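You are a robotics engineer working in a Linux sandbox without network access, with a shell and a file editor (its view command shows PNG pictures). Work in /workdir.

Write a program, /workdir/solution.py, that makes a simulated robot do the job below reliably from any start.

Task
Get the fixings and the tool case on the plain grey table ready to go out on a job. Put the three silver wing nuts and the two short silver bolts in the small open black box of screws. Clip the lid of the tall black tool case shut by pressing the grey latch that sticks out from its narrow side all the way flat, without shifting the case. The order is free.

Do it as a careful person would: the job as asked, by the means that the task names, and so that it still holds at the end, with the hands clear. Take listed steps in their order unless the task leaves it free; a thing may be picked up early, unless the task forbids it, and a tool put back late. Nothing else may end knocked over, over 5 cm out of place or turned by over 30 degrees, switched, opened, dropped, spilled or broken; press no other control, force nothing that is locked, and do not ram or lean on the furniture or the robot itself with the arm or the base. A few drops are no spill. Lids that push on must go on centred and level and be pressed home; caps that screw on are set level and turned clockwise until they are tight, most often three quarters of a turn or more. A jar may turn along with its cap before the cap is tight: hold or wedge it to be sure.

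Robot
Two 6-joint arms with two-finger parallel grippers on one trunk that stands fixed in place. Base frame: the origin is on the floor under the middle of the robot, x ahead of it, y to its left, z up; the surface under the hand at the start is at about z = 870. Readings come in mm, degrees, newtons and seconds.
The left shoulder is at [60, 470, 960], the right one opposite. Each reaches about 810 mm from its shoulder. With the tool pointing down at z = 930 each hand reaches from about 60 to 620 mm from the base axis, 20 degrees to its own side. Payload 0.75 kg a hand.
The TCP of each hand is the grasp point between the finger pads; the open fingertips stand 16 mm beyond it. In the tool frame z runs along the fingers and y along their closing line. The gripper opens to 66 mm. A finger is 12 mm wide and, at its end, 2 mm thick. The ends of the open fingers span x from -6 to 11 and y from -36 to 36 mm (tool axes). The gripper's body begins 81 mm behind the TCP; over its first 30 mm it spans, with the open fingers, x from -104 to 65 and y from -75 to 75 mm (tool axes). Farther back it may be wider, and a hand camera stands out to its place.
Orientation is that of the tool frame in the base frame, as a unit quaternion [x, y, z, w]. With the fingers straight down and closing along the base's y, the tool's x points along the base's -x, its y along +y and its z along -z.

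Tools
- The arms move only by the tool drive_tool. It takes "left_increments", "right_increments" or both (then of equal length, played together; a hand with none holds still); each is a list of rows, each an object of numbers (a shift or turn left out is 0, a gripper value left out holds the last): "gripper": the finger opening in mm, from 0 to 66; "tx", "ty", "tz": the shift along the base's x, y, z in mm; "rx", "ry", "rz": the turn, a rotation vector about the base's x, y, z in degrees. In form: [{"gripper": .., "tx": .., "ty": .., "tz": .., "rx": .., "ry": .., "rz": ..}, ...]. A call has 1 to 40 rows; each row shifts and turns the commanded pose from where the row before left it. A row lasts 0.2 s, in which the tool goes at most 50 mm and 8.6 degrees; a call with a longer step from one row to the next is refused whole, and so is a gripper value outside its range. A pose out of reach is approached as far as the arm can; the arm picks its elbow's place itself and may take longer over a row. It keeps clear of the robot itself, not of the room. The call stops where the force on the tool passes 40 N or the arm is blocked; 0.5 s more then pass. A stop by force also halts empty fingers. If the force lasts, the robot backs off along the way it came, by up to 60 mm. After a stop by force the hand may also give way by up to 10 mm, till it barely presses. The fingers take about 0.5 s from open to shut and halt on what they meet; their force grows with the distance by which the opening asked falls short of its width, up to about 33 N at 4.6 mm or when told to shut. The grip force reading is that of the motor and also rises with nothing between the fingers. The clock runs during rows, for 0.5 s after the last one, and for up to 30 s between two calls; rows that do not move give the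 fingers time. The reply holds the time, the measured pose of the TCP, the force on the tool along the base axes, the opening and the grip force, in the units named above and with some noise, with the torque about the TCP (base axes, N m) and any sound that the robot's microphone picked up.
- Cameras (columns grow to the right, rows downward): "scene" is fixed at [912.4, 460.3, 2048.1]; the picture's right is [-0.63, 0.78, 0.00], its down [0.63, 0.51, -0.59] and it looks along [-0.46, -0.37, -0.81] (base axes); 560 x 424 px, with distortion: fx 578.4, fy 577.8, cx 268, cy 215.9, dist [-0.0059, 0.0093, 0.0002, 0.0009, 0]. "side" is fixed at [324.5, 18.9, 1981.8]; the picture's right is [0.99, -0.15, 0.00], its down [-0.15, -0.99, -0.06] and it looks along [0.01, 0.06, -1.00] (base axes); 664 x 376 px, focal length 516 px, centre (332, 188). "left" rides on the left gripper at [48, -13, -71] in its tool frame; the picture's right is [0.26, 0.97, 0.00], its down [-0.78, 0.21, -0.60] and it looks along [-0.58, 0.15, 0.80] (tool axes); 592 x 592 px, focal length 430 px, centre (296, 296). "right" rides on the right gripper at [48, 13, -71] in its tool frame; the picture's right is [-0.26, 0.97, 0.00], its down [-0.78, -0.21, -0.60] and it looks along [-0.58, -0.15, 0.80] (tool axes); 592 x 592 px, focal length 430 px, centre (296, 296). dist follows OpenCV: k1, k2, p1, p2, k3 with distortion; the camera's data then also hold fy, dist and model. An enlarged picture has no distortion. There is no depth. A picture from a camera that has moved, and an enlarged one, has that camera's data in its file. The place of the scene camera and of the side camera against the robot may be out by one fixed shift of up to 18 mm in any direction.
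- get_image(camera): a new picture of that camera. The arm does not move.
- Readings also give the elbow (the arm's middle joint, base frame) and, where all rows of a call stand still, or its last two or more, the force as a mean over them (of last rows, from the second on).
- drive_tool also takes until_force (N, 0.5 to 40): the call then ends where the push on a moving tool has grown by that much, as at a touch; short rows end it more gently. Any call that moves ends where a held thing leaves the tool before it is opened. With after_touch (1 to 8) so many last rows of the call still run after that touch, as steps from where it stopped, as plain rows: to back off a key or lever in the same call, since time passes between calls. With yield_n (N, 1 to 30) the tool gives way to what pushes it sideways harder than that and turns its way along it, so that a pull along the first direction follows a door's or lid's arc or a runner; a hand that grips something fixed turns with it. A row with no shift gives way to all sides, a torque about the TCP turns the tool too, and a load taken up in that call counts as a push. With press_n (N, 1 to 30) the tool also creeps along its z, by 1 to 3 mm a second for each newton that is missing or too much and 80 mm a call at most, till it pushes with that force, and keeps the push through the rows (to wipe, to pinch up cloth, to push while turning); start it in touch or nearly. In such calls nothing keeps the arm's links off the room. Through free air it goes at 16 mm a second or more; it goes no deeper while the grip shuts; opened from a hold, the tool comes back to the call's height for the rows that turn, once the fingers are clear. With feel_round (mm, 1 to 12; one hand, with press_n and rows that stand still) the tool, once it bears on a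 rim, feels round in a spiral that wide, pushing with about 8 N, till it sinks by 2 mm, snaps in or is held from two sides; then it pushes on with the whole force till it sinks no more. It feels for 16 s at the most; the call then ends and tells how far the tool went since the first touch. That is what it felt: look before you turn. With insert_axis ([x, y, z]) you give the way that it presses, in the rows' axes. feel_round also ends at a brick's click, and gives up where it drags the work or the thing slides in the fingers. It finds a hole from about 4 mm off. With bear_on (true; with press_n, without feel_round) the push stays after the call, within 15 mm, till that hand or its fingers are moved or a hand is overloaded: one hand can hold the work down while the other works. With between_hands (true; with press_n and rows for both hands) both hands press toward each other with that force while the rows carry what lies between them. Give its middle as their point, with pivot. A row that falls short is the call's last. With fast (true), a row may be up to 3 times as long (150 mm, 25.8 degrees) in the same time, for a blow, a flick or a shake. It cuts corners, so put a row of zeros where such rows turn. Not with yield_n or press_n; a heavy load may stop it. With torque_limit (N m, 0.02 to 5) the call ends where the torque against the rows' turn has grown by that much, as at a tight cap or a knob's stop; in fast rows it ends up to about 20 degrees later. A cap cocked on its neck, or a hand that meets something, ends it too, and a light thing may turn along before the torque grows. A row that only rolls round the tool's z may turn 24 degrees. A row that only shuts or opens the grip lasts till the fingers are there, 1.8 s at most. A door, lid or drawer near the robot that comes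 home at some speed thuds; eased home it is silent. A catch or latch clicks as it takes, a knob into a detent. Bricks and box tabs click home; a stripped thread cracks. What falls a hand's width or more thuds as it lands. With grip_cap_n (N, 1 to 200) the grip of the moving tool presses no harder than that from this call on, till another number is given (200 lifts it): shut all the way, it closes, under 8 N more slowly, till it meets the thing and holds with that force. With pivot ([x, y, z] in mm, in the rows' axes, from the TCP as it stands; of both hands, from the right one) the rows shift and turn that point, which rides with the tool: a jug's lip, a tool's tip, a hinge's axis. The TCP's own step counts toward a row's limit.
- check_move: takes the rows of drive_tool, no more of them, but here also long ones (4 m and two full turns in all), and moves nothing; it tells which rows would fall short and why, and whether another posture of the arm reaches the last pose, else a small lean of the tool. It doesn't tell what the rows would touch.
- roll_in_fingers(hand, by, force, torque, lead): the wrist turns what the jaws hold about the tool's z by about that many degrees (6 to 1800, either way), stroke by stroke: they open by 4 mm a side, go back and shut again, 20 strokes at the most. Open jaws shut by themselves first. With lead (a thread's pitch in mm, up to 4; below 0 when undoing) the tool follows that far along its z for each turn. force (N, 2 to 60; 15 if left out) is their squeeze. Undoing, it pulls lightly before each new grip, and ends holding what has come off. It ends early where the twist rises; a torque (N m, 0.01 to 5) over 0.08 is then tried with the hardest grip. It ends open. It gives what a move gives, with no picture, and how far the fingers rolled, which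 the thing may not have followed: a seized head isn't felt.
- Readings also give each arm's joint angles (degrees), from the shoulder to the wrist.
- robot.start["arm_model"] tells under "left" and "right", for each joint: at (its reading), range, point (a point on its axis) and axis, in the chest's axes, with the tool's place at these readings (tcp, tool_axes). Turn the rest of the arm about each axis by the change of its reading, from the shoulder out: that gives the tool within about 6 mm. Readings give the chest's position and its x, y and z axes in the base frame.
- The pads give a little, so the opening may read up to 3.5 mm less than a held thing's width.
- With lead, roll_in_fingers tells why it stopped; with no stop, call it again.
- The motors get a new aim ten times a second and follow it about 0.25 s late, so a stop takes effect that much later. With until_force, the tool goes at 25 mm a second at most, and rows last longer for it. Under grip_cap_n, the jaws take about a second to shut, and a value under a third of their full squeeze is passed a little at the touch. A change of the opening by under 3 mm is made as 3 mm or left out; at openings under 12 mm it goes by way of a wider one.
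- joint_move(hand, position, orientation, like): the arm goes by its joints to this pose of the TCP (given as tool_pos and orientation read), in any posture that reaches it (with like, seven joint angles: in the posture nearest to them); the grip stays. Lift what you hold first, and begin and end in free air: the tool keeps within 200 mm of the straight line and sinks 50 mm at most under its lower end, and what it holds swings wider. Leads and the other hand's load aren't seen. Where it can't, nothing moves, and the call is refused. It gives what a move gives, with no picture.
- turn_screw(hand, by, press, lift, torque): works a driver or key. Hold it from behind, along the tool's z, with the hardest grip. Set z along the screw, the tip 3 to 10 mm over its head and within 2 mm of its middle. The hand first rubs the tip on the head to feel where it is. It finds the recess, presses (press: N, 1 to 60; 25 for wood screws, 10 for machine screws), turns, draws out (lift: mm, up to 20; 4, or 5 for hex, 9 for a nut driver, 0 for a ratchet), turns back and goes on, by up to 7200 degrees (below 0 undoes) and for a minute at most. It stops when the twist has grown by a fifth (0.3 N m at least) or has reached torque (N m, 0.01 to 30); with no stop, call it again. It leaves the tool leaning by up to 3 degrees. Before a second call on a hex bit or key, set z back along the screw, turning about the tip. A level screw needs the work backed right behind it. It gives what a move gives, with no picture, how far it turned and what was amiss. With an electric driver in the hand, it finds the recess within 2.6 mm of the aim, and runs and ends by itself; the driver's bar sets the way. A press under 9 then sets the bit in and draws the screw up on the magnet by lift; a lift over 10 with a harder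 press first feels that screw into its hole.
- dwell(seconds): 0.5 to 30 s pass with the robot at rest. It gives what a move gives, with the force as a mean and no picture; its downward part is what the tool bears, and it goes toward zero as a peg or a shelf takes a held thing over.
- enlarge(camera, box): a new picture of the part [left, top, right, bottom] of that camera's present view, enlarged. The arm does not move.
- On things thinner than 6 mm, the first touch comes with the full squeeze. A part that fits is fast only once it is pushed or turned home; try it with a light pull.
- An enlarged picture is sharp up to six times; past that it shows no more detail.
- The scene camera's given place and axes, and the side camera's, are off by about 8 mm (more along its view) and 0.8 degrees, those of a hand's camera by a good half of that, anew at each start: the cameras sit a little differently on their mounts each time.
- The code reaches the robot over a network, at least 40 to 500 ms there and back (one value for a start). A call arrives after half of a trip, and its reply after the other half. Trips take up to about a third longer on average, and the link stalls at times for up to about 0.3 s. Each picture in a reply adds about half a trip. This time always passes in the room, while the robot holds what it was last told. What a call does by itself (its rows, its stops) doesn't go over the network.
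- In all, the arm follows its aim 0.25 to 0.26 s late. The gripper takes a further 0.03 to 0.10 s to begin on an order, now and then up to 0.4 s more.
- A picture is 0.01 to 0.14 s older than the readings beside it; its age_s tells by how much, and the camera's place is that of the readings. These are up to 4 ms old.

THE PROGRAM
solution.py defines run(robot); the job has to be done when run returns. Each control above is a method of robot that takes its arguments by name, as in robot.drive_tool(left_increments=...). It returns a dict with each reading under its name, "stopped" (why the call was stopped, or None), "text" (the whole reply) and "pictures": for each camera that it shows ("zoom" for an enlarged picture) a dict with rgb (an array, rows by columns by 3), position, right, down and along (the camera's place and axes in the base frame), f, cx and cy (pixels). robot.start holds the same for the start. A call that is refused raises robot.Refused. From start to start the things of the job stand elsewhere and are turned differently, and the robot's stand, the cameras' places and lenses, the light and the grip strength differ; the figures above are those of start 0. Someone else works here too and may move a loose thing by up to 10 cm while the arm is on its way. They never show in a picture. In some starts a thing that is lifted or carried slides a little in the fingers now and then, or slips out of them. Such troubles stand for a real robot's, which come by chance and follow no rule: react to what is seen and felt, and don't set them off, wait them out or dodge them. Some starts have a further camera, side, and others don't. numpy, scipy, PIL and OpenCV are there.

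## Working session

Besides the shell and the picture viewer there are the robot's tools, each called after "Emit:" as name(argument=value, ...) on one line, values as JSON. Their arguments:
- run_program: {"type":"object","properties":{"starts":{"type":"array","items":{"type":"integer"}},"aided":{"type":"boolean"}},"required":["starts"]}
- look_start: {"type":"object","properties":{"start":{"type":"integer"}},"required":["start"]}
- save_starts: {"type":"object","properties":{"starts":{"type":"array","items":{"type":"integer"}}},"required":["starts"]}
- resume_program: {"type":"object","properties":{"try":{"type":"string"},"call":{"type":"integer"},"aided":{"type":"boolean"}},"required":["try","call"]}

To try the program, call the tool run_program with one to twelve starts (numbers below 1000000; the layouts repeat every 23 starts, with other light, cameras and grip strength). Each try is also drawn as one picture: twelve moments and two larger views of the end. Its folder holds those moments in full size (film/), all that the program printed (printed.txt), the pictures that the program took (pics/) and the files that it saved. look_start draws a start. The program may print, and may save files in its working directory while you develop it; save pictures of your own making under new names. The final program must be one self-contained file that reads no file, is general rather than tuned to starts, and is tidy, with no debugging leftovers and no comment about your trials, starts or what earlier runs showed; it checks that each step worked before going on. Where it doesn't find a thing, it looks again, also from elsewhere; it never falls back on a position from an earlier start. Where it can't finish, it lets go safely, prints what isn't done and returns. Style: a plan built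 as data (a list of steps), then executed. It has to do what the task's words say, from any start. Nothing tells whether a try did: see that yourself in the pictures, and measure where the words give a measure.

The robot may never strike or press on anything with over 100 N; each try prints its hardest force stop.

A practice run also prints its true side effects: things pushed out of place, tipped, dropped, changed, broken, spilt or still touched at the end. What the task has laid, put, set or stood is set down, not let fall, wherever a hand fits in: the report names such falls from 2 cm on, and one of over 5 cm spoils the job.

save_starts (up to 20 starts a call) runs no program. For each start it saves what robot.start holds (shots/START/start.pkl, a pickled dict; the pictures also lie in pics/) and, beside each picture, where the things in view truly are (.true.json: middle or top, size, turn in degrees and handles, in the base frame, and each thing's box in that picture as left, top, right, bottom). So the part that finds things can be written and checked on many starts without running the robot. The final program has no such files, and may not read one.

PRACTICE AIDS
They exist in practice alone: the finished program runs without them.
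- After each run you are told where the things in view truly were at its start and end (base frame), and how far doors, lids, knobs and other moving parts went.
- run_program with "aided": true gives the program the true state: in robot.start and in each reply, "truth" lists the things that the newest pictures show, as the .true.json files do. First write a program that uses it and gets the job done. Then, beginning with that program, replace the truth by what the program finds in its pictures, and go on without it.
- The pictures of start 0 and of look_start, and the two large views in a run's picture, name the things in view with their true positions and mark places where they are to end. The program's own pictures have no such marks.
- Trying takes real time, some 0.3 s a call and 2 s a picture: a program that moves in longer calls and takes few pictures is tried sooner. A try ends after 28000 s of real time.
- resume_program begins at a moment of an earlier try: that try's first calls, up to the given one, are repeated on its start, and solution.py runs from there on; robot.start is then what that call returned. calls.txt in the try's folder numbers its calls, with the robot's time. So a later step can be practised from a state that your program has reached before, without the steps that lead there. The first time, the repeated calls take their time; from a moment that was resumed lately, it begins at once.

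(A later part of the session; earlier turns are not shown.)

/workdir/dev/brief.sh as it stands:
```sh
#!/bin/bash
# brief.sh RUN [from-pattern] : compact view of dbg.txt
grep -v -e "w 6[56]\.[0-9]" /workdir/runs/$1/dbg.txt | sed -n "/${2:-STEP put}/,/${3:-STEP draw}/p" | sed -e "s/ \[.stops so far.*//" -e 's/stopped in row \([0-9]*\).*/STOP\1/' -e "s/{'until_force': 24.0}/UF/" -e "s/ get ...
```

Emit:
run_program(starts=[103,200,201,210,223,237,202,203,204,205,206,207])

```text
start 103: the program ran to its end; ended at 426 s after 180 calls; force stops 0; side effects: none; picture: runs/024_start103/film.png
truly, at the start (base frame, mm): wing nut middle [380.0, 209.0, 880.0], turned 33.0 degrees; box of wood screws middle [444.0, 73.0, 896.0], turned 4.0 degrees; wing nut middle [433.0, 255.0, 880.0], turned -159.0 degrees; wing nut middle [365.0, -7.0, 880.0], turned 97.0 degrees; short hex bolt middle [347.0, 162.0, 874.0], turned -90.0 degrees; short hex bolt middle [313.0, 42.0, 874.0], turned -90.0 degrees; tool case catch middle [525.0, -95.0, 1070.0], turned to 70.0 degrees (shut 0.0, open 80.0); black tool case middle [445.0, -286.0, 1090.0], turned 90.0 degrees; tool case lid middle [549.0, -291.0, 1072.0], turned to 0.0 degrees (shut 0.0, open 170.0); left magnet knob middle [623.0, -475.0, 921.0], turned to 0.0 degrees (shut 0.0, open 180.0); magnetic board comb middle [628.0, -557.0, 882.0], slid to 0.0 (shut 0.0, open 9.0)
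truly, at the end (base frame, mm): wing nut middle [410.0, 82.0, 878.0], turned 36.0 degrees; box of wood screws middle [444.0, 73.0, 896.0], turned 4.0 degrees; wing nut middle [475.0, 75.0, 883.0], turned -86.0 degrees; wing nut middle [458.0, 77.0, 883.0], turned 93.0 degrees; short hex bolt middle [450.0, 51.0, 878.0], turned -103.0 degrees; short hex bolt middle [435.0, 61.0, 877.0], turned 102.0 degrees; tool case catch middle [498.0, -122.0, 1070.0], turned to -0.0 degrees (shut 0.0, open 80.0); black tool case middle [443.0, -288.0, 1090.0], turned 91.0 degrees; tool case lid middle [548.0, -292.0, 1072.0], turned to 0.0 degrees (shut 0.0, open 170.0)
truly, parts that move: tool case catch turns from 0 (shut) to 80 (open) degrees: 70 at the start, -0 to 70 on the way, -0 at the end; tool case lid turns from 0 (shut) to 170 (open) degrees: 0 at the start, 0 to 0 on the way, 0 at the end; left magnet knob turns from 0 (shut) to 180 (open) degrees: 0 at the start, 0 to 0 on the way, 0 at the end; magnetic board comb slides from 0 (shut) to 9 (open) mm: 0 at the start, 0 to 0 on the way, 0 at the end; middle outfeed drawer slides from 0 (shut) to 220 (open) mm: 0 at the start, 0 to 0 on the way, 0 at the end

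start 200: the program ran to its end; ended at 396 s after 183 calls; force stops 0; side effects: none; picture: runs/024_start200/film.png
truly, at the start (base frame, mm): wing nut middle [315.0, 170.0, 880.0], turned 106.0 degrees; box of wood screws middle [405.0, 86.0, 896.0], turned -173.0 degrees; wing nut middle [540.0, 116.0, 880.0], turned 74.0 degrees; wing nut middle [434.0, 9.0, 880.0], turned -9.0 degrees; short hex bolt middle [347.0, 212.0, 874.0], turned -90.0 degrees; short hex bolt middle [313.0, 92.0, 874.0], turned -90.0 degrees; tool case catch middle [525.0, -45.0, 1070.0], turned to 70.0 degrees (shut 0.0, open 80.0); black tool case middle [445.0, -236.0, 1090.0], turned 90.0 degrees; tool case lid middle [549.0, -241.0, 1072.0], turned to 0.0 degrees (shut 0.0, open 170.0); left magnet knob middle [623.0, -425.0, 921.0], turned to 0.0 degrees (shut 0.0, open 180.0); magnetic board comb middle [628.0, -507.0, 882.0], slid to 0.0 (shut 0.0, open 9.0)
truly, at the end (base frame, mm): wing nut middle [427.0, 84.0, 883.0], turned 99.0 degrees; box of wood screws middle [405.0, 86.0, 896.0], turned -173.0 degrees; wing nut middle [417.0, 71.0, 887.0], turned -140.0 degrees; wing nut middle [386.0, 104.0, 878.0], turned -161.0 degrees; short hex bolt middle [385.0, 79.0, 878.0], turned 90.0 degrees; short hex bolt middle [406.0, 78.0, 877.0], turned 13.0 degrees; tool case catch middle [497.0, -73.0, 1070.0], turned to -0.0 degrees (shut 0.0, open 80.0); black tool case middle [443.0, -239.0, 1090.0], turned 91.0 degrees; tool case lid middle [547.0, -242.0, 1072.0], turned to 0.0 degrees (shut 0.0, open 170.0)
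truly, parts that move: tool case catch turns from 0 (shut) to 80 (open) degrees: 70 at the start, -0 to 70 on the way, -0 at the end; tool case lid turns from 0 (shut) to 170 (open) degrees: 0 at the start, 0 to 0 on the way, 0 at the end; left magnet knob turns from 0 (shut) to 180 (open) degrees: 0 at the start, 0 to 0 on the way, 0 at the end; magnetic board comb slides from 0 (shut) to 9 (open) mm: 0 at the start, 0 to 0 on the way, 0 at the end; middle outfeed drawer slides from 0 (shut) to 220 (open) mm: 0 at the start, 0 to 0 on the way, 0 at the end; right outfeed drawer slides from 0 (shut) to 220 (open) mm: 0 at the start, 0 to 0 on the way, 0 at the end

start 201: the program ran to its end; ended at 419 s after 184 calls; force stops 0; side effects: none; picture: runs/024_start201/film.png
truly, at the start (base frame, mm): wing nut middle [372.0, 342.0, 880.0], turned -115.0 degrees; box of wood screws middle [393.0, 84.0, 896.0], turned -105.0 degrees; wing nut middle [477.0, 280.0, 880.0], turned 80.0 degrees; wing nut middle [499.0, 52.0, 880.0], turned 100.0 degrees; short hex bolt middle [347.0, 212.0, 874.0], turned -90.0 degrees; short hex bolt middle [313.0, 92.0, 874.0], turned -90.0 degrees; tool case catch middle [525.0, -45.0, 1070.0], turned to 70.0 degrees (shut 0.0, open 80.0); black tool case middle [445.0, -236.0, 1090.0], turned 90.0 degrees; tool case lid middle [549.0, -241.0, 1072.0], turned to 0.0 degrees (shut 0.0, open 170.0); left magnet knob middle [623.0, -425.0, 921.0], turned to 0.0 degrees (shut 0.0, open 180.0); magnetic board comb middle [628.0, -507.0, 882.0], slid to 0.0 (shut 0.0, open 9.0)
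truly, at the end (base frame, mm): wing nut middle [398.0, 100.0, 883.0], turned -16.0 degrees; box of wood screws middle [393.0, 84.0, 896.0], turned -105.0 degrees; wing nut middle [373.0, 65.0, 884.0], turned 41.0 degrees; wing nut middle [396.0, 87.0, 889.0], turned -88.0 degrees; short hex bolt middle [393.0, 82.0, 878.0], turned -107.0 degrees; short hex bolt middle [389.0, 60.0, 878.0], turned -2.0 degrees; tool case catch middle [495.0, -75.0, 1070.0], turned to -0.0 degrees (shut 0.0, open 80.0); black tool case middle [442.0, -241.0, 1090.0], turned 91.0 degrees; tool case lid middle [546.0, -244.0, 1072.0], turned to 0.0 degrees (shut 0.0, open 170.0)
truly, parts that move: tool case catch turns from 0 (shut) to 80 (open) degrees: 70 at the start, -0 to 70 on the way, -0 at the end; tool case lid turns from 0 (shut) to 170 (open) degrees: 0 at the start, 0 to 0 on the way, 0 at the end; left magnet knob turns from 0 (shut) to 180 (open) degrees: 0 at the start, 0 to 0 on the way, 0 at the end; magnetic board comb slides from 0 (shut) to 9 (open) mm: 0 at the start, 0 to 0 on the way, 0 at the end; middle outfeed drawer slides from 0 (shut) to 220 (open) mm: 0 at the start, 0 to 0 on the way, 0 at the end

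start 210: the program ran to its end; ended at 558 s after 234 calls; force stops 0; side effects: wing nut on the floor; picture: runs/024_start210/film.png
truly, at the start (base frame, mm): wing nut middle [503.0, 97.0, 880.0], turned 49.0 degrees; box of wood screws middle [422.0, 40.0, 896.0], turned 108.0 degrees; wing nut middle [388.0, 235.0, 880.0], turned 142.0 degrees; wing nut middle [485.0, -73.0, 880.0], turned -130.0 degrees; short hex bolt middle [347.0, 162.0, 874.0], turned -90.0 degrees; short hex bolt middle [313.0, 42.0, 874.0], turned -90.0 degrees; tool case catch middle [525.0, -95.0, 1070.0], turned to 70.0 degrees (shut 0.0, open 80.0); black tool case middle [445.0, -286.0, 1090.0], turned 90.0 degrees; tool case lid middle [549.0, -291.0, 1072.0], turned to 0.0 degrees (shut 0.0, open 170.0); left magnet knob middle [623.0, -475.0, 921.0], turned to 0.0 degrees (shut 0.0, open 180.0); magnetic board comb middle [628.0, -557.0, 882.0], slid to 0.0 (shut 0.0, open 9.0)
truly, at the end (base frame, mm): wing nut middle [414.0, 50.0, 883.0], turned 94.0 degrees; box of wood screws middle [420.0, 42.0, 896.0], turned 108.0 degrees; wing nut middle [431.0, 0.0, 878.0], turned 18.0 degrees; wing nut middle [274.0, -625.0, 6.0], turned 83.0 degrees; short hex bolt middle [398.0, 36.0, 877.0], turned 179.0 degrees; short hex bolt middle [425.0, 16.0, 878.0], turned -47.0 degrees; tool case catch middle [498.0, -125.0, 1070.0], turned to -0.0 degrees (shut 0.0, open 80.0); black tool case middle [443.0, -291.0, 1090.0], turned 91.0 degrees; tool case lid middle [547.0, -294.0, 1072.0], turned to 0.0 degrees (shut 0.0, open 170.0)
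truly, parts that move: tool case catch turns from 0 (shut) to 80 (open) degrees: 70 at the start, -0 to 70 on the way, -0 at the end; tool case lid turns from 0 (shut) to 170 (open) degrees: 0 at the start, 0 to 0 on the way, 0 at the end; left magnet knob turns from 0 (shut) to 180 (open) degrees: 0 at the start, 0 to 0 on the way, 0 at the end; magnetic board comb slides from 0 (shut) to 9 (open) mm: 0 at the start, 0 to 0 on the way, 0 at the end; middle outfeed drawer slides from 0 (shut) to 220 (open) mm: 0 at the start, 0 to 0 on the way, 0 at the end; right outfeed drawer slides from 0 (shut) to 220 (open) mm: 0 at the start, 0 to 0 on the way, 0 at the end; left outfeed drawer slides from 0 (shut) to 220 (open) mm: 0 at the start, 0 to 0 on the way, 0 at the end
T: put part 5 of  0 the arm met something on its way
T: put part 5 of  1 no more wing nuts or bolts were seen on the table
T: put part 5 of  2 no more wing nuts or bolts were seen on the table
T: put part 5 of  3 no more wing nuts or bolts were seen on the table
T: put part 5 of  4 no more wing nuts or bolts were seen on the table
Not done: put part 5 of 5 in the box (no more wing nuts or bolts were seen on the table).

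start 223: the program ran to its end; ended at 511 s after 248 calls; force stops 0; side effects: none; picture: runs/024_start223/film.png
truly, at the start (base frame, mm): wing nut middle [315.0, 170.0, 880.0], turned 106.0 degrees; box of wood screws middle [405.0, 86.0, 896.0], turned -173.0 degrees; wing nut middle [540.0, 116.0, 880.0], turned 74.0 degrees; wing nut middle [434.0, 9.0, 880.0], turned -9.0 degrees; short hex bolt middle [347.0, 212.0, 874.0], turned -90.0 degrees; short hex bolt middle [313.0, 92.0, 874.0], turned -90.0 degrees; tool case catch middle [525.0, -45.0, 1070.0], turned to 70.0 degrees (shut 0.0, open 80.0); black tool case middle [445.0, -236.0, 1090.0], turned 90.0 degrees; tool case lid middle [549.0, -241.0, 1072.0], turned to 0.0 degrees (shut 0.0, open 170.0); left magnet knob middle [623.0, -425.0, 921.0], turned to 0.0 degrees (shut 0.0, open 180.0); magnetic board comb middle [628.0, -507.0, 882.0], slid to 0.0 (shut 0.0, open 9.0)
truly, at the end (base frame, mm): wing nut middle [433.0, 89.0, 878.0], turned 103.0 degrees; box of wood screws middle [405.0, 86.0, 896.0], turned -173.0 degrees; wing nut middle [413.0, 70.0, 883.0], turned 169.0 degrees; wing nut middle [379.0, 91.0, 878.0], turned 27.0 degrees; short hex bolt middle [395.0, 73.0, 878.0], turned 111.0 degrees; short hex bolt middle [411.0, 87.0, 885.0], turned 22.0 degrees; tool case catch middle [495.0, -74.0, 1070.0], turned to -0.0 degrees (shut 0.0, open 80.0); black tool case middle [442.0, -241.0, 1090.0], turned 91.0 degrees; tool case lid middle [546.0, -243.0, 1072.0], turned to 0.0 degrees (shut 0.0, open 170.0)
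truly, parts that move: tool case catch turns from 0 (shut) to 80 (open) degrees: 70 at the start, -0 to 70 on the way, -0 at the end; tool case lid turns from 0 (shut) to 170 (open) degrees: 0 at the start, 0 to 0 on the way, 0 at the end; left magnet knob turns from 0 (shut) to 180 (open) degrees: 0 at the start, 0 to 0 on the way, 0 at the end; magnetic board comb slides from 0 (shut) to 9 (open) mm: 0 at the start, 0 to 0 on the way, 0 at the end; middle outfeed drawer slides from 0 (shut) to 220 (open) mm: 0 at the start, 0 to 0 on the way, 0 at the end
T: put part 2 of  0 the part is no longer where it was seen
T: put part 2 of  1 the part is not in the fingers
T: put part 5 of  0 the part is no longer where it was seen

start 237: the program ran to its end; ended at 415 s after 189 calls; force stops 0; side effects: none; picture: runs/024_start237/film.png
truly, at the start (base frame, mm): wing nut middle [276.0, 148.0, 880.0], turned 145.0 degrees; box of wood screws middle [396.0, 88.0, 896.0], turned -103.0 degrees; wing nut middle [413.0, 248.0, 880.0], turned 100.0 degrees; wing nut middle [504.0, -26.0, 880.0], turned -37.0 degrees; short hex bolt middle [347.0, 212.0, 874.0], turned -90.0 degrees; short hex bolt middle [313.0, 92.0, 874.0], turned -90.0 degrees; tool case catch middle [525.0, -45.0, 1070.0], turned to 70.0 degrees (shut 0.0, open 80.0); black tool case middle [445.0, -236.0, 1090.0], turned 90.0 degrees; tool case lid middle [549.0, -241.0, 1072.0], turned to 0.0 degrees (shut 0.0, open 170.0); left magnet knob middle [623.0, -425.0, 921.0], turned to 0.0 degrees (shut 0.0, open 180.0); magnetic board comb middle [628.0, -507.0, 882.0], slid to 0.0 (shut 0.0, open 9.0)
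truly, at the end (base frame, mm): wing nut middle [394.0, 56.0, 878.0], turned -168.0 degrees; box of wood screws middle [396.0, 89.0, 896.0], turned -103.0 degrees; wing nut middle [402.0, 106.0, 883.0], turned 168.0 degrees; wing nut middle [390.0, 75.0, 883.0], turned -4.0 degrees; short hex bolt middle [393.0, 88.0, 877.0], turned -111.0 degrees; short hex bolt middle [389.0, 71.0, 877.0], turned -86.0 degrees; tool case catch middle [497.0, -72.0, 1070.0], turned to -0.0 degrees (shut 0.0, open 80.0); black tool case middle [443.0, -238.0, 1090.0], turned 91.0 degrees; tool case lid middle [547.0, -241.0, 1072.0], turned to 0.0 degrees (shut 0.0, open 170.0)
truly, parts that move: tool case catch turns from 0 (shut) to 80 (open) degrees: 70 at the start, -0 to 70 on the way, -0 at the end; tool case lid turns from 0 (shut) to 170 (open) degrees: 0 at the start, 0 to 0 on the way, 0 at the end; left magnet knob turns from 0 (shut) to 180 (open) degrees: 0 at the start, 0 to 0 on the way, 0 at the end; magnetic board comb slides from 0 (shut) to 9 (open) mm: 0 at the start, 0 to 0 on the way, 0 at the end; middle outfeed drawer slides from 0 (shut) to 220 (open) mm: 0 at the start, 0 to 0 on the way, 0 at the end; right outfeed drawer slides from 0 (shut) to 220 (open) mm: 0 at the start, 0 to 0 on the way, 0 at the end

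start 202: the program ran to its end; ended at 390 s after 185 calls; force stops 0; side effects: none; picture: runs/024_start202/film.png
truly, at the start (base frame, mm): wing nut middle [279.0, 175.0, 880.0], turned -108.0 degrees; box of wood screws middle [386.0, 51.0, 896.0], turned -94.0 degrees; wing nut middle [472.0, 170.0, 880.0], turned 24.0 degrees; wing nut middle [536.0, 17.0, 880.0], turned -135.0 degrees; short hex bolt middle [347.0, 212.0, 874.0], turned -90.0 degrees; short hex bolt middle [313.0, 92.0, 874.0], turned -90.0 degrees; tool case catch middle [525.0, -45.0, 1070.0], turned to 70.0 degrees (shut 0.0, open 80.0); black tool case middle [445.0, -236.0, 1090.0], turned 90.0 degrees; tool case lid middle [549.0, -241.0, 1072.0], turned to 0.0 degrees (shut 0.0, open 170.0); left magnet knob middle [623.0, -425.0, 921.0], turned to 0.0 degrees (shut 0.0, open 180.0); magnetic board comb middle [628.0, -507.0, 882.0], slid to 0.0 (shut 0.0, open 9.0)
truly, at the end (base frame, mm): wing nut middle [384.0, 23.0, 883.0], turned -162.0 degrees; box of wood screws middle [386.0, 51.0, 896.0], turned -94.0 degrees; wing nut middle [382.0, 67.0, 883.0], turned -4.0 degrees; wing nut middle [382.0, 33.0, 883.0], turned 157.0 degrees; short hex bolt middle [383.0, 9.0, 878.0], turned 96.0 degrees; short hex bolt middle [409.0, 40.0, 878.0], turned -18.0 degrees; tool case catch middle [497.0, -77.0, 1070.0], turned to -0.0 degrees (shut 0.0, open 80.0); black tool case middle [443.0, -242.0, 1090.0], turned 91.0 degrees; tool case lid middle [547.0, -246.0, 1072.0], turned to 0.0 degrees (shut 0.0, open 170.0)
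truly, parts that move: tool case catch turns from 0 (shut) to 80 (open) degrees: 70 at the start, -0 to 70 on the way, -0 at the end; tool case lid turns from 0 (shut) to 170 (open) degrees: 0 at the start, 0 to 0 on the way, 0 at the end; left magnet knob turns from 0 (shut) to 180 (open) degrees: 0 at the start, 0 to 0 on the way, 0 at the end; magnetic board comb slides from 0 (shut) to 9 (open) mm: 0 at the start, 0 to 0 on the way, 0 at the end; middle outfeed drawer slides from 0 (shut) to 220 (open) mm: 0 at the start, 0 to 0 on the way, 0 at the end

start 203: the program ran to its end; ended at 395 s after 188 calls; force stops 0; side effects: none; picture: runs/024_start203/film.png
truly, at the start (base frame, mm): wing nut middle [376.0, 314.0, 880.0], turned 113.0 degrees; box of wood screws middle [478.0, 40.0, 896.0], turned 26.0 degrees; wing nut middle [464.0, 239.0, 880.0], turned 10.0 degrees; wing nut middle [337.0, -1.0, 880.0], turned 33.0 degrees; short hex bolt middle [347.0, 212.0, 874.0], turned -90.0 degrees; short hex bolt middle [313.0, 92.0, 874.0], turned -90.0 degrees; tool case catch middle [525.0, -45.0, 1070.0], turned to 70.0 degrees (shut 0.0, open 80.0); black tool case middle [445.0, -236.0, 1090.0], turned 90.0 degrees; tool case lid middle [549.0, -241.0, 1072.0], turned to 0.0 degrees (shut 0.0, open 170.0); left magnet knob middle [623.0, -425.0, 921.0], turned to 0.0 degrees (shut 0.0, open 180.0); magnetic board comb middle [628.0, -507.0, 882.0], slid to 0.0 (shut 0.0, open 9.0)
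truly, at the end (base frame, mm): wing nut middle [476.0, 32.0, 883.0], turned 121.0 degrees; box of wood screws middle [474.0, 39.0, 896.0], turned 26.0 degrees; wing nut middle [511.0, 46.0, 883.0], turned 133.0 degrees; wing nut middle [491.0, 49.0, 880.0], turned -63.0 degrees; short hex bolt middle [480.0, 60.0, 878.0], turned -101.0 degrees; short hex bolt middle [469.0, 12.0, 878.0], turned 96.0 degrees; tool case catch middle [504.0, -78.0, 1070.0], turned to -0.0 degrees (shut 0.0, open 80.0); black tool case middle [446.0, -243.0, 1090.0], turned 90.0 degrees; tool case lid middle [550.0, -248.0, 1072.0], turned to 0.0 degrees (shut 0.0, open 170.0)
truly, parts that move: tool case catch turns from 0 (shut) to 80 (open) degrees: 70 at the start, -0 to 70 on the way, -0 at the end; tool case lid turns from 0 (shut) to 170 (open) degrees: 0 at the start, 0 to 0.1 on the way, 0 at the end; left magnet knob turns from 0 (shut) to 180 (open) degrees: 0 at the start, 0 to 0 on the way, 0 at the end; magnetic board comb slides from 0 (shut) to 9 (open) mm: 0 at the start, 0 to 0 on the way, 0 at the end; middle outfeed drawer slides from 0 (shut) to 220 (open) mm: 0 at the start, 0 to 0 on the way, 0 at the end

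start 204: the program ran to its end; ended at 443 s after 180 calls; force stops 0; side effects: none; picture: runs/024_start204/film.png
truly, at the start (base frame, mm): wing nut middle [351.0, 385.0, 880.0], turned -40.0 degrees; box of wood screws middle [431.0, 60.0, 896.0], turned 38.0 degrees; wing nut middle [521.0, 196.0, 880.0], turned 87.0 degrees; wing nut middle [532.0, 130.0, 880.0], turned 163.0 degrees; short hex bolt middle [347.0, 262.0, 874.0], turned -90.0 degrees; short hex bolt middle [313.0, 142.0, 874.0], turned -90.0 degrees; tool case catch middle [525.0, 5.0, 1070.0], turned to 70.0 degrees (shut 0.0, open 80.0); black tool case middle [445.0, -186.0, 1090.0], turned 90.0 degrees; tool case lid middle [549.0, -191.0, 1072.0], turned to 0.0 degrees (shut 0.0, open 170.0); left magnet knob middle [623.0, -375.0, 921.0], turned to 0.0 degrees (shut 0.0, open 180.0); magnetic board comb middle [628.0, -457.0, 882.0], slid to 0.0 (shut 0.0, open 9.0)
truly, at the end (base frame, mm): wing nut middle [405.0, 64.0, 878.0], turned -159.0 degrees; box of wood screws middle [431.0, 60.0, 896.0], turned 38.0 degrees; wing nut middle [469.0, 74.0, 882.0], turned -78.0 degrees; wing nut middle [433.0, 61.0, 883.0], turned -140.0 degrees; short hex bolt middle [431.0, 67.0, 877.0], turned -39.0 degrees; short hex bolt middle [426.0, 29.0, 878.0], turned 112.0 degrees; tool case catch middle [499.0, -22.0, 1070.0], turned to -0.0 degrees (shut 0.0, open 80.0); black tool case middle [444.0, -188.0, 1090.0], turned 91.0 degrees; tool case lid middle [548.0, -191.0, 1072.0], turned to 0.0 degrees (shut 0.0, open 170.0)
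truly, parts that move: tool case catch turns from 0 (shut) to 80 (open) degrees: 70 at the start, -0 to 70 on the way, -0 at the end; tool case lid turns from 0 (shut) to 170 (open) degrees: 0 at the start, 0 to 0 on the way, 0 at the end; left magnet knob turns from 0 (shut) to 180 (open) degrees: 0 at the start, 0 to 0 on the way, 0 at the end; magnetic board comb slides from 0 (shut) to 9 (open) mm: 0 at the start, 0 to 0 on the way, 0 at the end; middle outfeed drawer slides from 0 (shut) to 220 (open) mm: 0 at the start, 0 to 0 on the way, 0 at the end

start 205: the program ran to its end; ended at 397 s after 184 calls; force stops 0; side effects: none; picture: runs/024_start205/film.png
truly, at the start (base frame, mm): wing nut middle [431.0, 76.0, 880.0], turned -127.0 degrees; box of wood screws middle [488.0, 200.0, 896.0], turned -2.0 degrees; wing nut middle [408.0, 314.0, 880.0], turned -160.0 degrees; wing nut middle [532.0, 73.0, 880.0], turned -119.0 degrees; short hex bolt middle [347.0, 212.0, 874.0], turned -90.0 degrees; short hex bolt middle [313.0, 92.0, 874.0], turned -90.0 degrees; tool case catch middle [525.0, -45.0, 1070.0], turned to 70.0 degrees (shut 0.0, open 80.0); black tool case middle [445.0, -236.0, 1090.0], turned 90.0 degrees; tool case lid middle [549.0, -241.0, 1072.0], turned to 0.0 degrees (shut 0.0, open 170.0); left magnet knob middle [623.0, -425.0, 921.0], turned to 0.0 degrees (shut 0.0, open 180.0); magnetic board comb middle [628.0, -507.0, 882.0], slid to 0.0 (shut 0.0, open 9.0)
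truly, at the end (base frame, mm): wing nut middle [530.0, 208.0, 878.0], turned -95.0 degrees; box of wood screws middle [488.0, 200.0, 896.0], turned -2.0 degrees; wing nut middle [457.0, 197.0, 878.0], turned -86.0 degrees; wing nut middle [487.0, 213.0, 880.0], turned -95.0 degrees; short hex bolt middle [486.0, 198.0, 877.0], turned -102.0 degrees; short hex bolt middle [508.0, 188.0, 877.0], turned 15.0 degrees; tool case catch middle [500.0, -71.0, 1070.0], turned to -0.0 degrees (shut 0.0, open 80.0); black tool case middle [444.0, -237.0, 1090.0], turned 90.0 degrees; tool case lid middle [549.0, -241.0, 1072.0], turned to 0.0 degrees (shut 0.0, open 170.0)
truly, parts that move: tool case catch turns from 0 (shut) to 80 (open) degrees: 70 at the start, -0 to 70 on the way, -0 at the end; tool case lid turns from 0 (shut) to 170 (open) degrees: 0 at the start, 0 to 0 on the way, 0 at the end; left magnet knob turns from 0 (shut) to 180 (open) degrees: 0 at the start, 0 to 0 on the way, 0 at the end; magnetic board comb slides from 0 (shut) to 9 (open) mm: 0 at the start, 0 to 0 on the way, 0 at the end; middle outfeed drawer slides from 0 (shut) to 220 (open) mm: 0 at the start, 0 to 0 on the way, 0 at the end

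start 206: the program ran to its end; ended at 408 s after 189 calls; force stops 0; side effects: none; picture: runs/024_start206/film.png
truly, at the start (base frame, mm): wing nut middle [338.0, 359.0, 880.0], turned 14.0 degrees; box of wood screws middle [431.0, 170.0, 896.0], turned -88.0 degrees; wing nut middle [496.0, 334.0, 880.0], turned 134.0 degrees; wing nut middle [466.0, 2.0, 880.0], turned -17.0 degrees; short hex bolt middle [347.0, 262.0, 874.0], turned -90.0 degrees; short hex bolt middle [313.0, 142.0, 874.0], turned -90.0 degrees; tool case catch middle [525.0, 5.0, 1070.0], turned to 70.0 degrees (shut 0.0, open 80.0); black tool case middle [445.0, -186.0, 1090.0], turned 90.0 degrees; tool case lid middle [549.0, -191.0, 1072.0], turned to 0.0 degrees (shut 0.0, open 170.0); left magnet knob middle [623.0, -375.0, 921.0], turned to 0.0 degrees (shut 0.0, open 180.0); magnetic board comb middle [628.0, -457.0, 882.0], slid to 0.0 (shut 0.0, open 9.0)
truly, at the end (base frame, mm): wing nut middle [430.0, 173.0, 878.0], turned 1.0 degrees; box of wood screws middle [431.0, 168.0, 896.0], turned -87.0 degrees; wing nut middle [431.0, 133.0, 878.0], turned 146.0 degrees; wing nut middle [429.0, 158.0, 883.0], turned -132.0 degrees; short hex bolt middle [444.0, 205.0, 878.0], turned -129.0 degrees; short hex bolt middle [428.0, 147.0, 877.0], turned -76.0 degrees; tool case catch middle [499.0, -22.0, 1070.0], turned to -0.0 degrees (shut 0.0, open 80.0); black tool case middle [444.0, -187.0, 1090.0], turned 90.0 degrees; tool case lid middle [548.0, -191.0, 1072.0], turned to 0.0 degrees (shut 0.0, open 170.0)
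truly, parts that move: tool case catch turns from 0 (shut) to 80 (open) degrees: 70 at the start, -0 to 70 on the way, -0 at the end; tool case lid turns from 0 (shut) to 170 (open) degrees: 0 at the start, 0 to 0 on the way, 0 at the end; left magnet knob turns from 0 (shut) to 180 (open) degrees: 0 at the start, 0 to 0 on the way, 0 at the end; magnetic board comb slides from 0 (shut) to 9 (open) mm: 0 at the start, 0 to 0 on the way, 0 at the end; middle outfeed drawer slides from 0 (shut) to 220 (open) mm: 0 at the start, 0 to 0 on the way, 0 at the end; small magnetic board comb slides from 0 (shut) to 8 (open) mm: -0 at the start, -0 to -0 on the way, -0 at the end

start 207: the program ran to its end; ended at 434 s after 205 calls; force stops 0; side effects: none; picture: runs/024_start207/film.png
truly, at the start (base frame, mm): wing nut middle [480.0, 241.0, 880.0], turned 153.0 degrees; box of wood screws middle [397.0, 180.0, 896.0], turned -94.0 degrees; wing nut middle [423.0, 327.0, 880.0], turned -45.0 degrees; wing nut middle [439.0, 40.0, 880.0], turned 153.0 degrees; short hex bolt middle [347.0, 262.0, 874.0], turned -90.0 degrees; short hex bolt middle [313.0, 142.0, 874.0], turned -90.0 degrees; tool case catch middle [525.0, 5.0, 1070.0], turned to 70.0 degrees (shut 0.0, open 80.0); black tool case middle [445.0, -186.0, 1090.0], turned 90.0 degrees; tool case lid middle [549.0, -191.0, 1072.0], turned to 0.0 degrees (shut 0.0, open 170.0); left magnet knob middle [623.0, -375.0, 921.0], turned to 0.0 degrees (shut 0.0, open 180.0); magnetic board comb middle [628.0, -457.0, 882.0], slid to 0.0 (shut 0.0, open 9.0)
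truly, at the end (base frame, mm): wing nut middle [389.0, 136.0, 879.0], turned 168.0 degrees; box of wood screws middle [396.0, 176.0, 896.0], turned -93.0 degrees; wing nut middle [396.0, 200.0, 883.0], turned -2.0 degrees; wing nut middle [395.0, 173.0, 883.0], turned -93.0 degrees; short hex bolt middle [376.0, 185.0, 878.0], turned 158.0 degrees; short hex bolt middle [392.0, 156.0, 878.0], turned -60.0 degrees; tool case catch middle [498.0, -24.0, 1070.0], turned to -0.0 degrees (shut 0.0, open 80.0); black tool case middle [443.0, -189.0, 1090.0], turned 91.0 degrees; tool case lid middle [548.0, -193.0, 1072.0], turned to 0.0 degrees (shut 0.0, open 170.0)
truly, parts that move: tool case catch turns from 0 (shut) to 80 (open) degrees: 70 at the start, -0 to 70 on the way, -0 at the end; tool case lid turns from 0 (shut) to 170 (open) degrees: 0 at the start, 0 to 0 on the way, 0 at the end; left magnet knob turns from 0 (shut) to 180 (open) degrees: 0 at the start, 0 to 0 on the way, 0 at the end; magnetic board comb slides from 0 (shut) to 9 (open) mm: 0 at the start, 0 to 0 on the way, 0 at the end; middle outfeed drawer slides from 0 (shut) to 220 (open) mm: 0 at the start, 0 to 0 on the way, 0 at the end; right outfeed drawer slides from 0 (shut) to 220 (open) mm: 0 at the start, 0 to 0 on the way, 0 at the end
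T: put part 3 of  0 the part is not in the fingers
```

```bash
cd /workdir/dev; sed -n '/STEP put part 5 of 5 in the box 0/,/STEP put part 5 of 5 in the box 1/p' ../runs/024_start210/dbg.txt | cut -c1-330; grep -n ">> find_parts" ../runs/024_start210/dbg.txt | head -1 | cut -c1-300
```

```text
== STEP put part 5 of 5 in the box 0
>> plan_grasp way [491.3 -80.9 875.5] h -30 t 39 l  0
  139 l t324 23  [427.2, -38.3, 975.2] F [1.4, -4.0, 7.2] w 49.7 0.2  
  140 l t326 6  [440.6, -52.9, 950.9] F [-13.1, 21.5, -1.7] w 49.7 0.0  
    go [446.4 -55.  939.5] err [-0.5 -2.5 -2. ] 
  141 get_image {'camera': 'left'}
>> find_parts [N[484.8 -76.2] y42 s0.69]
  142 l t329 11  [464.4, -62.4, 917.6] F [-15.0, 21.3, -0.1] w 49.7 0.1  
    go [471.6 -68.6 903.5] err [-1.9  1.5  0.8] 
  143 l t332 7  [472.9, -66.8, 906.8] F [-16.6, 26.0, -1.4] w 49.7 0.0  
  144 l t334 6  [478.7, -72.6, 897.6] F [-17.5, 27.1, -1.1] w 49.7 0.0  
  145 l t336 7  [486.9, -76.1, 890.4] F [-17.9, 27.6, 0.7] w 49.7 0.1  
  146 l t338 5  [487.8, -75.6, 890.3] F [20.2, -29.6, 0.1] w 50.0 0.2  
    ease [492.  -80.3 874.5] err [ 1.3 -0.2  2.6] short 1.2
  147 l t340 6  [487.8, -75.8, 890.1] F [-13.4, 20.3, 4.7] w 49.7 0.0  
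  148 l t341 5  [489.1, -78.3, 890.2] F [-19.9, 28.9, 8.8] w 50.0 0.6  
    ease [494.1 -81.6 871.5] err [ 0.3 -1.6  5.5] short 5.0
  149 l t342 1  [489.3, -78.4, 890.1] F [10.8, -17.9, 9.7] w 50.0 0.2  
  150 l t344 2  [489.2, -78.4, 890.3] F [-10.3, 17.6, -0.4] w 32.9 25.3  
  151 l t348 13  [426.0, -39.6, 956.8] F [14.7, -23.1, -0.9] w 32.9 25.4  
    go [431.7 -46.5 960.5] err [ -0.7   2.8 -17.4] 
  152 l t350 5  [427.5, -42.5, 973.1] F [0.3, 0.6, -7.9] w 32.9 25.1  
    go [431.7 -46.5 960.5] err [ 1.  -0.5 -0.9] 
>> plan_release way [424.   34.4 894.8] h  18 t  5 l -7
  153 l t353 12  [415.5, 45.2, 997.4] F [-7.0, 8.8, -4.8] w 0.0 19.8 stopped in row 12 (left hand): the held thing left the tool; the commanded pose is now the measured one ['heard: thud, thud', 'stopped in row 12 (left hand): the held thing left the tool; the commanded pose is now the measured one']
== TROUBLE the arm met something on its way
== STEP put part 5 of 5 in the box 1
30:>> find_parts [N[502.8  93.8] y48 s0.86, N[387.8 232.8] y142 s0.85, N[484.8 -77.2] y50 s0.65, B[ 694.7 -160.1] y-1 s0.79, B[314.5  41.3] y172 s0.68, B[344.6 160.3] y10 s0.60, B[ 678.3 -157.5] y166 s0.51, B[703.  145.9] y139 s0.47, B[630.4 114.9] y44 s0.43, B[692.6 294.1] y155 s0.41, B[550.4 391.9
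```

View /workdir/runs/024_start210/film.png

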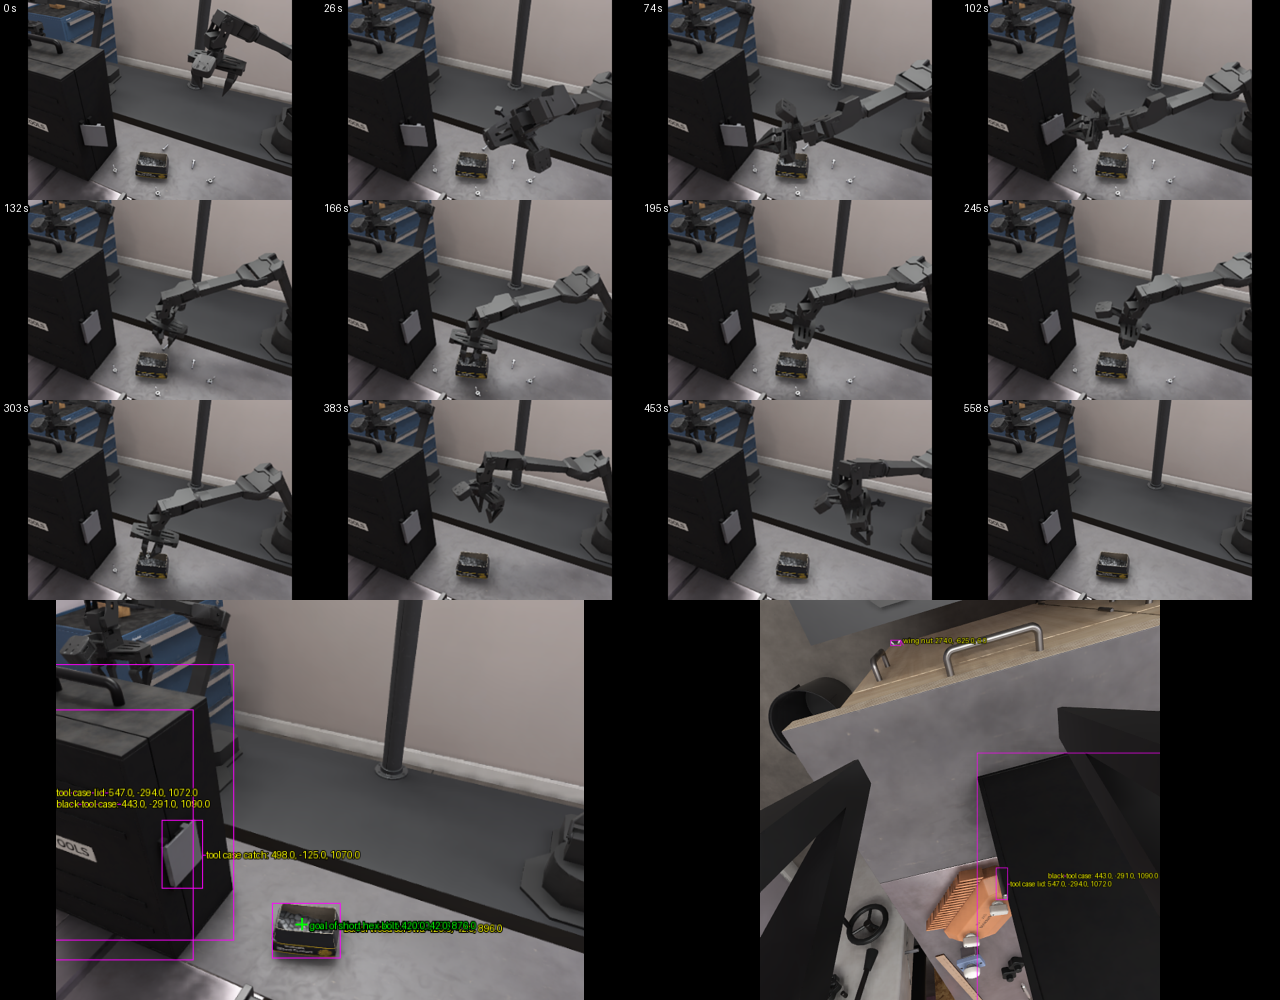

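```bash
cd /workdir/dev; ./brief.sh 024_start207 "STEP put part 3 of 5 in the box 0" "plan_release" | cut -c1-230;  ./brief.sh 024_start223 "STEP put part 2 of 5 in the box 0" "plan_release" | cut -c1-260; ./brief.sh 024_start223 "STEP put part 5 of 5 in the box 0" "plan_release" | cut -c1-260 | head -12;  grep ">> find_parts" ../runs/024_start223/dbg.txt | head -1 | cut -c1-300
```

```text
== STEP put part 3 of 5 in the box 0
>> plan_grasp way [471.3 237.9 871.4] h -16 t  6 l  0
  90 l t203 14  [471.5, 239.0, 972.9] F [-6.5, 2.6, 2.3] w 34.9 0.0  
  91 l t205 5  [474.7, 234.6, 954.7] F [1.9, -2.0, 7.2] w 34.9 0.0  
    go [464.8 239.7 935.4] err [ 0.5 -0.8  2. ] 
img 92
>> find_parts [N[470.9 240. ] y154 s0.89]
  93 l t208 11  [477.4, 235.5, 916.1] F [2.4, -1.3, 7.3] w 34.9 0.1  
    go [468.4 240.7 899.4] err [-0.2 -0.6 -0.6] 
  94 l t210 6  [477.1, 235.1, 906.1] F [-0.9, 0.7, 4.6] w 34.9 0.1  
  95 l t212 6  [481.0, 236.4, 897.3] F [-0.9, -0.8, 6.0] w 34.9 0.1  
  96 l t214 6  [480.3, 235.1, 888.7] F [3.5, -0.6, 9.3] w 34.9 0.1  
    ease [471.4 239.8 870.4] err [-0.3 -0.2  1. ] short 1.0
  97 l t215 1  [480.7, 235.0, 889.1] F [7.8, -3.9, 0.8] w 34.9 0.1  
  98 l t216 2  [481.2, 234.9, 889.3] F [2.2, -1.0, -1.3] w 0.0 25.7  
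== TROUBLE the part is not in the fingers
  99 l t219 11  [470.2, 234.2, 972.0] F [0.7, 0.8, -8.9] w 0.0 26.0  
    go [462.7 240.3 956.4] err [-2.  -1.7 -1.6] 
== STEP put part 3 of 5 in the box 1
img 101 103 105 107 109 111 113 115
>> refine_box thing [386.3 174.1] y86.8
>> find_box thing [386.3 174.1] y86.8
>> find_parts [N[413.6 324.4] y136 s0.86, N[484.6 141.4] y154 s0.78, N[429.6  36.4] y152 s0.74, B[681.5 213.9] y120 s0.46, B[680.2 -59.9] y-4 s0.43, B[542.5 224.5] y92 s0.40, B[225.2 384.3] 
>> plan_grasp way [413.6 324.4 870.8] h -44 t  0 l  0
  116 l t262 12  [421.2, 316.0, 971.8] F [17.0, -7.1, 2.5] w 34.6 0.0  
  117 l t264 5  [424.9, 323.2, 951.3] F [0.7, -1.5, 6.3] w 34.6 0.1  
    go [413.6 324.4 934.8] err [0.6 3.7 0.4] 
img 118
>> find_parts [N[414.1 325.4] y136 s0.87]
  119 l t267 11  [423.9, 318.0, 913.9] F [-1.7, 2.3, 3.8] w 34.6 0.0  
    go [414.1 325.4 898.8] err [-1.  -2.4 -0.9] 
  120 l t269 6  [424.3, 319.1, 903.4] F [-5.8, 3.0, 2.4] w 34.6 0.1  
  121 l t271 6  [424.4, 320.2, 898.4] F [2.2, -1.0, 6.4] w 34.6 0.0  
  122 l t273 7  [426.0, 320.5, 886.7] F [3.7, -1.5, 12.7] w 34.6 0.0  
    ease [414.1 325.4 869.8] err [1.1 0.2 0.9] short 0.8
  123 l t274 1  [425.3, 321.3, 887.2] F [-6.8, 2.8, -3.5] w 34.6 0.0  
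  124 l t275 2  [425.5, 321.0, 887.4] F [-2.9, 0.5, 0.4] w 11.5 33.0  
  125 l t278 11  [424.7, 318.7, 970.9] F [1.5, 0.5, -9.4] w 11.5 33.7  
    go [413.6 324.4 955.8] err [ 0.3 -0.7 -0.9] 
>> plan_release way [387.5 195.4 890.2] h  -3 t  0 l  7
== STEP put part 2 of 5 in the box 0
>> plan_grasp way [314.   84.9 871.2] h  -5 t 15 l  0
  66 l t154 7  [301.3, 93.9, 973.1] F [7.8, -15.8, 1.7] w 30.0 0.0  
  67 l t155 6  [301.6, 91.4, 952.6] F [0.8, -2.1, 6.5] w 30.0 0.0  
    go [296.9  86.3 935.2] err [-2.9 -0.5 -1.1] 
img 68
>> find_parts [B[315.6  87. ] y19 s0.31]
== TROUBLE the part is no longer where it was seen
  69 l t158 6  [301.0, 92.4, 976.3] F [1.7, 1.3, -8.3] w 30.0 0.0  
    go [291.3  86.7 956.2] err [ 2.1 -0.1  1.5] 
== STEP put part 2 of 5 in the box 1
img 71 73 75 77 79 81 83 85
>> refine_box thing [401.1  76.5] y6.1
>> find_box thing [401.1  76.5] y6.1
>> find_parts [N[429.2  -1.7] y170 s0.85, N[538.2 104.3] y74 s0.80, N[313.2 162.3] y104 s0.79, B[554.1 426.4] y91 s0.46, B[313.   84.6] y170 s0.45, B[551.2 158. ] y90 s0.29, B[553.7 378.2] y
>> plan_grasp way [430.   -1.7 871.5] h  -0 t 18 l  0
  86 l t200 14  [408.5, 4.8, 972.1] F [-13.8, 23.7, -5.9] w 35.1 0.1  
  87 l t201 6  [417.2, 5.8, 954.2] F [15.7, -26.8, 3.4] w 35.1 0.1  
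    go [409.3  -1.7 935.5] err [ 2.   0.1 -0.2] 
img 88
>> find_parts [N[489.2  19.3] y166 s0.60]
  89 l t205 12  [424.0, 4.7, 915.7] F [-0.6, 0.0, 5.1] w 35.1 0.0  
    go [420.9  -1.7 899.5] err [-3.1 -0.8 -2.6] 
  90 l t206 6  [429.4, 5.5, 907.3] F [2.6, -5.4, 5.1] w 35.1 0.1  
  91 l t208 6  [430.6, 7.3, 894.3] F [-13.5, 19.6, -2.4] w 35.1 0.0  
  92 l t210 5  [437.0, 1.8, 894.5] F [-7.4, 9.4, 2.1] w 35.1 0.1  
  93 l t211 5  [436.4, 3.6, 890.1] F [12.7, -24.0, 11.3] w 34.2 0.2  
    ease [430.4  -1.7 870.5] err [ 0.4 -1.8  0.8] short 0.6
  94 l t212 1  [436.3, 4.3, 890.3] F [0.2, -0.5, -2.8] w 35.7 0.8  
  95 l t213 2  [435.4, 5.5, 890.6] F [-2.2, 4.6, -2.6] w 0.0 19.7  
== TROUBLE the part is not in the fingers
  96 l t216 12  [408.2, 5.8, 975.8] F [-0.5, 1.7, -8.4] w 0.0 19.5  
    go [402.4  -1.7 956.5] err [-0.3  0.   0.4] 
== STEP put part 2 of 5 in the box 2
img 98 100 102 104 106 108 110 112
>> refine_box thing [401.1  76.4] y6.1
>> find_box thing [401.1  76.4] y6.1
>> find_parts [N[313.2 162.3] y104 s0.78, N[538.2 104.3] y74 s0.78, N[516.2  28.3] y168 s0.77, B[554.1 424.8] y90 s0.49, B[312.3  84.5] y170 s0.45, B[ 660.2 -110.4] y144 s0.31, B[554.2 377.4
>> plan_grasp way [313.2 162.3 869.6] h -76 t  0 l  0
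  113 l t256 9  [320.7, 169.2, 969.1] F [9.9, -13.9, 2.1] w 35.1 0.2  
  114 l t258 5  [321.4, 168.3, 948.7] F [2.5, -1.7, 6.2] w 35.1 0.1  
    go [313.2 162.3 933.6] err [ 0.3  0.6 -1.1] 
img 115
>> find_parts [N[311.7 163.8] y104 s0.86]
  116 l t260 9  [318.1, 168.3, 913.1] F [2.4, -1.7, 6.3] w 35.1 0.0  
    go [311.7 163.8 897.6] err [-1.1 -0.5 -0.7] 
  117 l t262 6  [318.8, 168.6, 903.9] F [2.0, -1.8, 5.5] w 35.1 0.1  
  118 l t264 6  [318.6, 168.0, 895.3] F [1.6, -1.6, 6.8] w 35.1 0.0  
  119 l t266 6  [319.2, 168.4, 886.0] F [1.9, -3.1, 8.4] w 34.9 0.0  
    ease [311.7 163.8 868.6] err [ 0.3 -0.2  1.3] short 1.3
  120 l t266 1  [319.3, 168.4, 885.9] F [0.5, 0.1, -0.3] w 34.6 0.1  
  121 l t268 2  [319.3, 168.2, 886.1] F [-0.6, 0.2, -0.8] w 11.8 24.9  
  122 l t271 11  [321.5, 167.7, 970.7] F [-0.2, 0.5, -8.8] w 11.8 25.4  
    go [313.2 162.3 954.6] err [ 0.4 -0.2 -0.1] 
>> plan_release way [404.4  76.8 889.1] h -84 t  0 l  7
== STEP put part 5 of 5 in the box 0
>> plan_grasp way [312.8  84.4 870.9] h-185 t-12 l  0
  189 l t391 8  [299.5, 94.3, 971.6] F [8.3, -16.2, 1.4] w 30.0 0.1  
  190 l t393 6  [300.2, 91.9, 948.5] F [-2.5, 1.6, 3.1] w 30.0 0.0  
    go [299.2  85.6 934.9] err [-1.6 -0.1 -3.3] 
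img 191
>> find_parts []
== TROUBLE the part is no longer where it was seen
  192 l t395 7  [298.3, 91.8, 976.0] F [0.2, 0.3, -8.6] w 30.0 0.1  
    go [294.8  86.  955.9] err [ 1.  -0.8  3.2] 
== STEP put part 5 of 5 in the box 1
img 194 196 198 200 202 204 206 208
>> find_parts [N[537.6 104.1] y74 s0.86, N[429.6  -0.9] y168 s0.86, N[312.6 162.1] y104 s0.84, B[345.  203.8] y9 s0.62, B[313.5  84.9] y170 s0.45, B[554.2 433.3] y95 s0.42, B[ 692.5 -114.9] y6 s0.35, B[698.6  -9.3] y181 s0.33, B[551.2 322.1] y91 s0.29, B[553.4 415.9] y82 s0.28, B[549.  180.9] y86 s0
```

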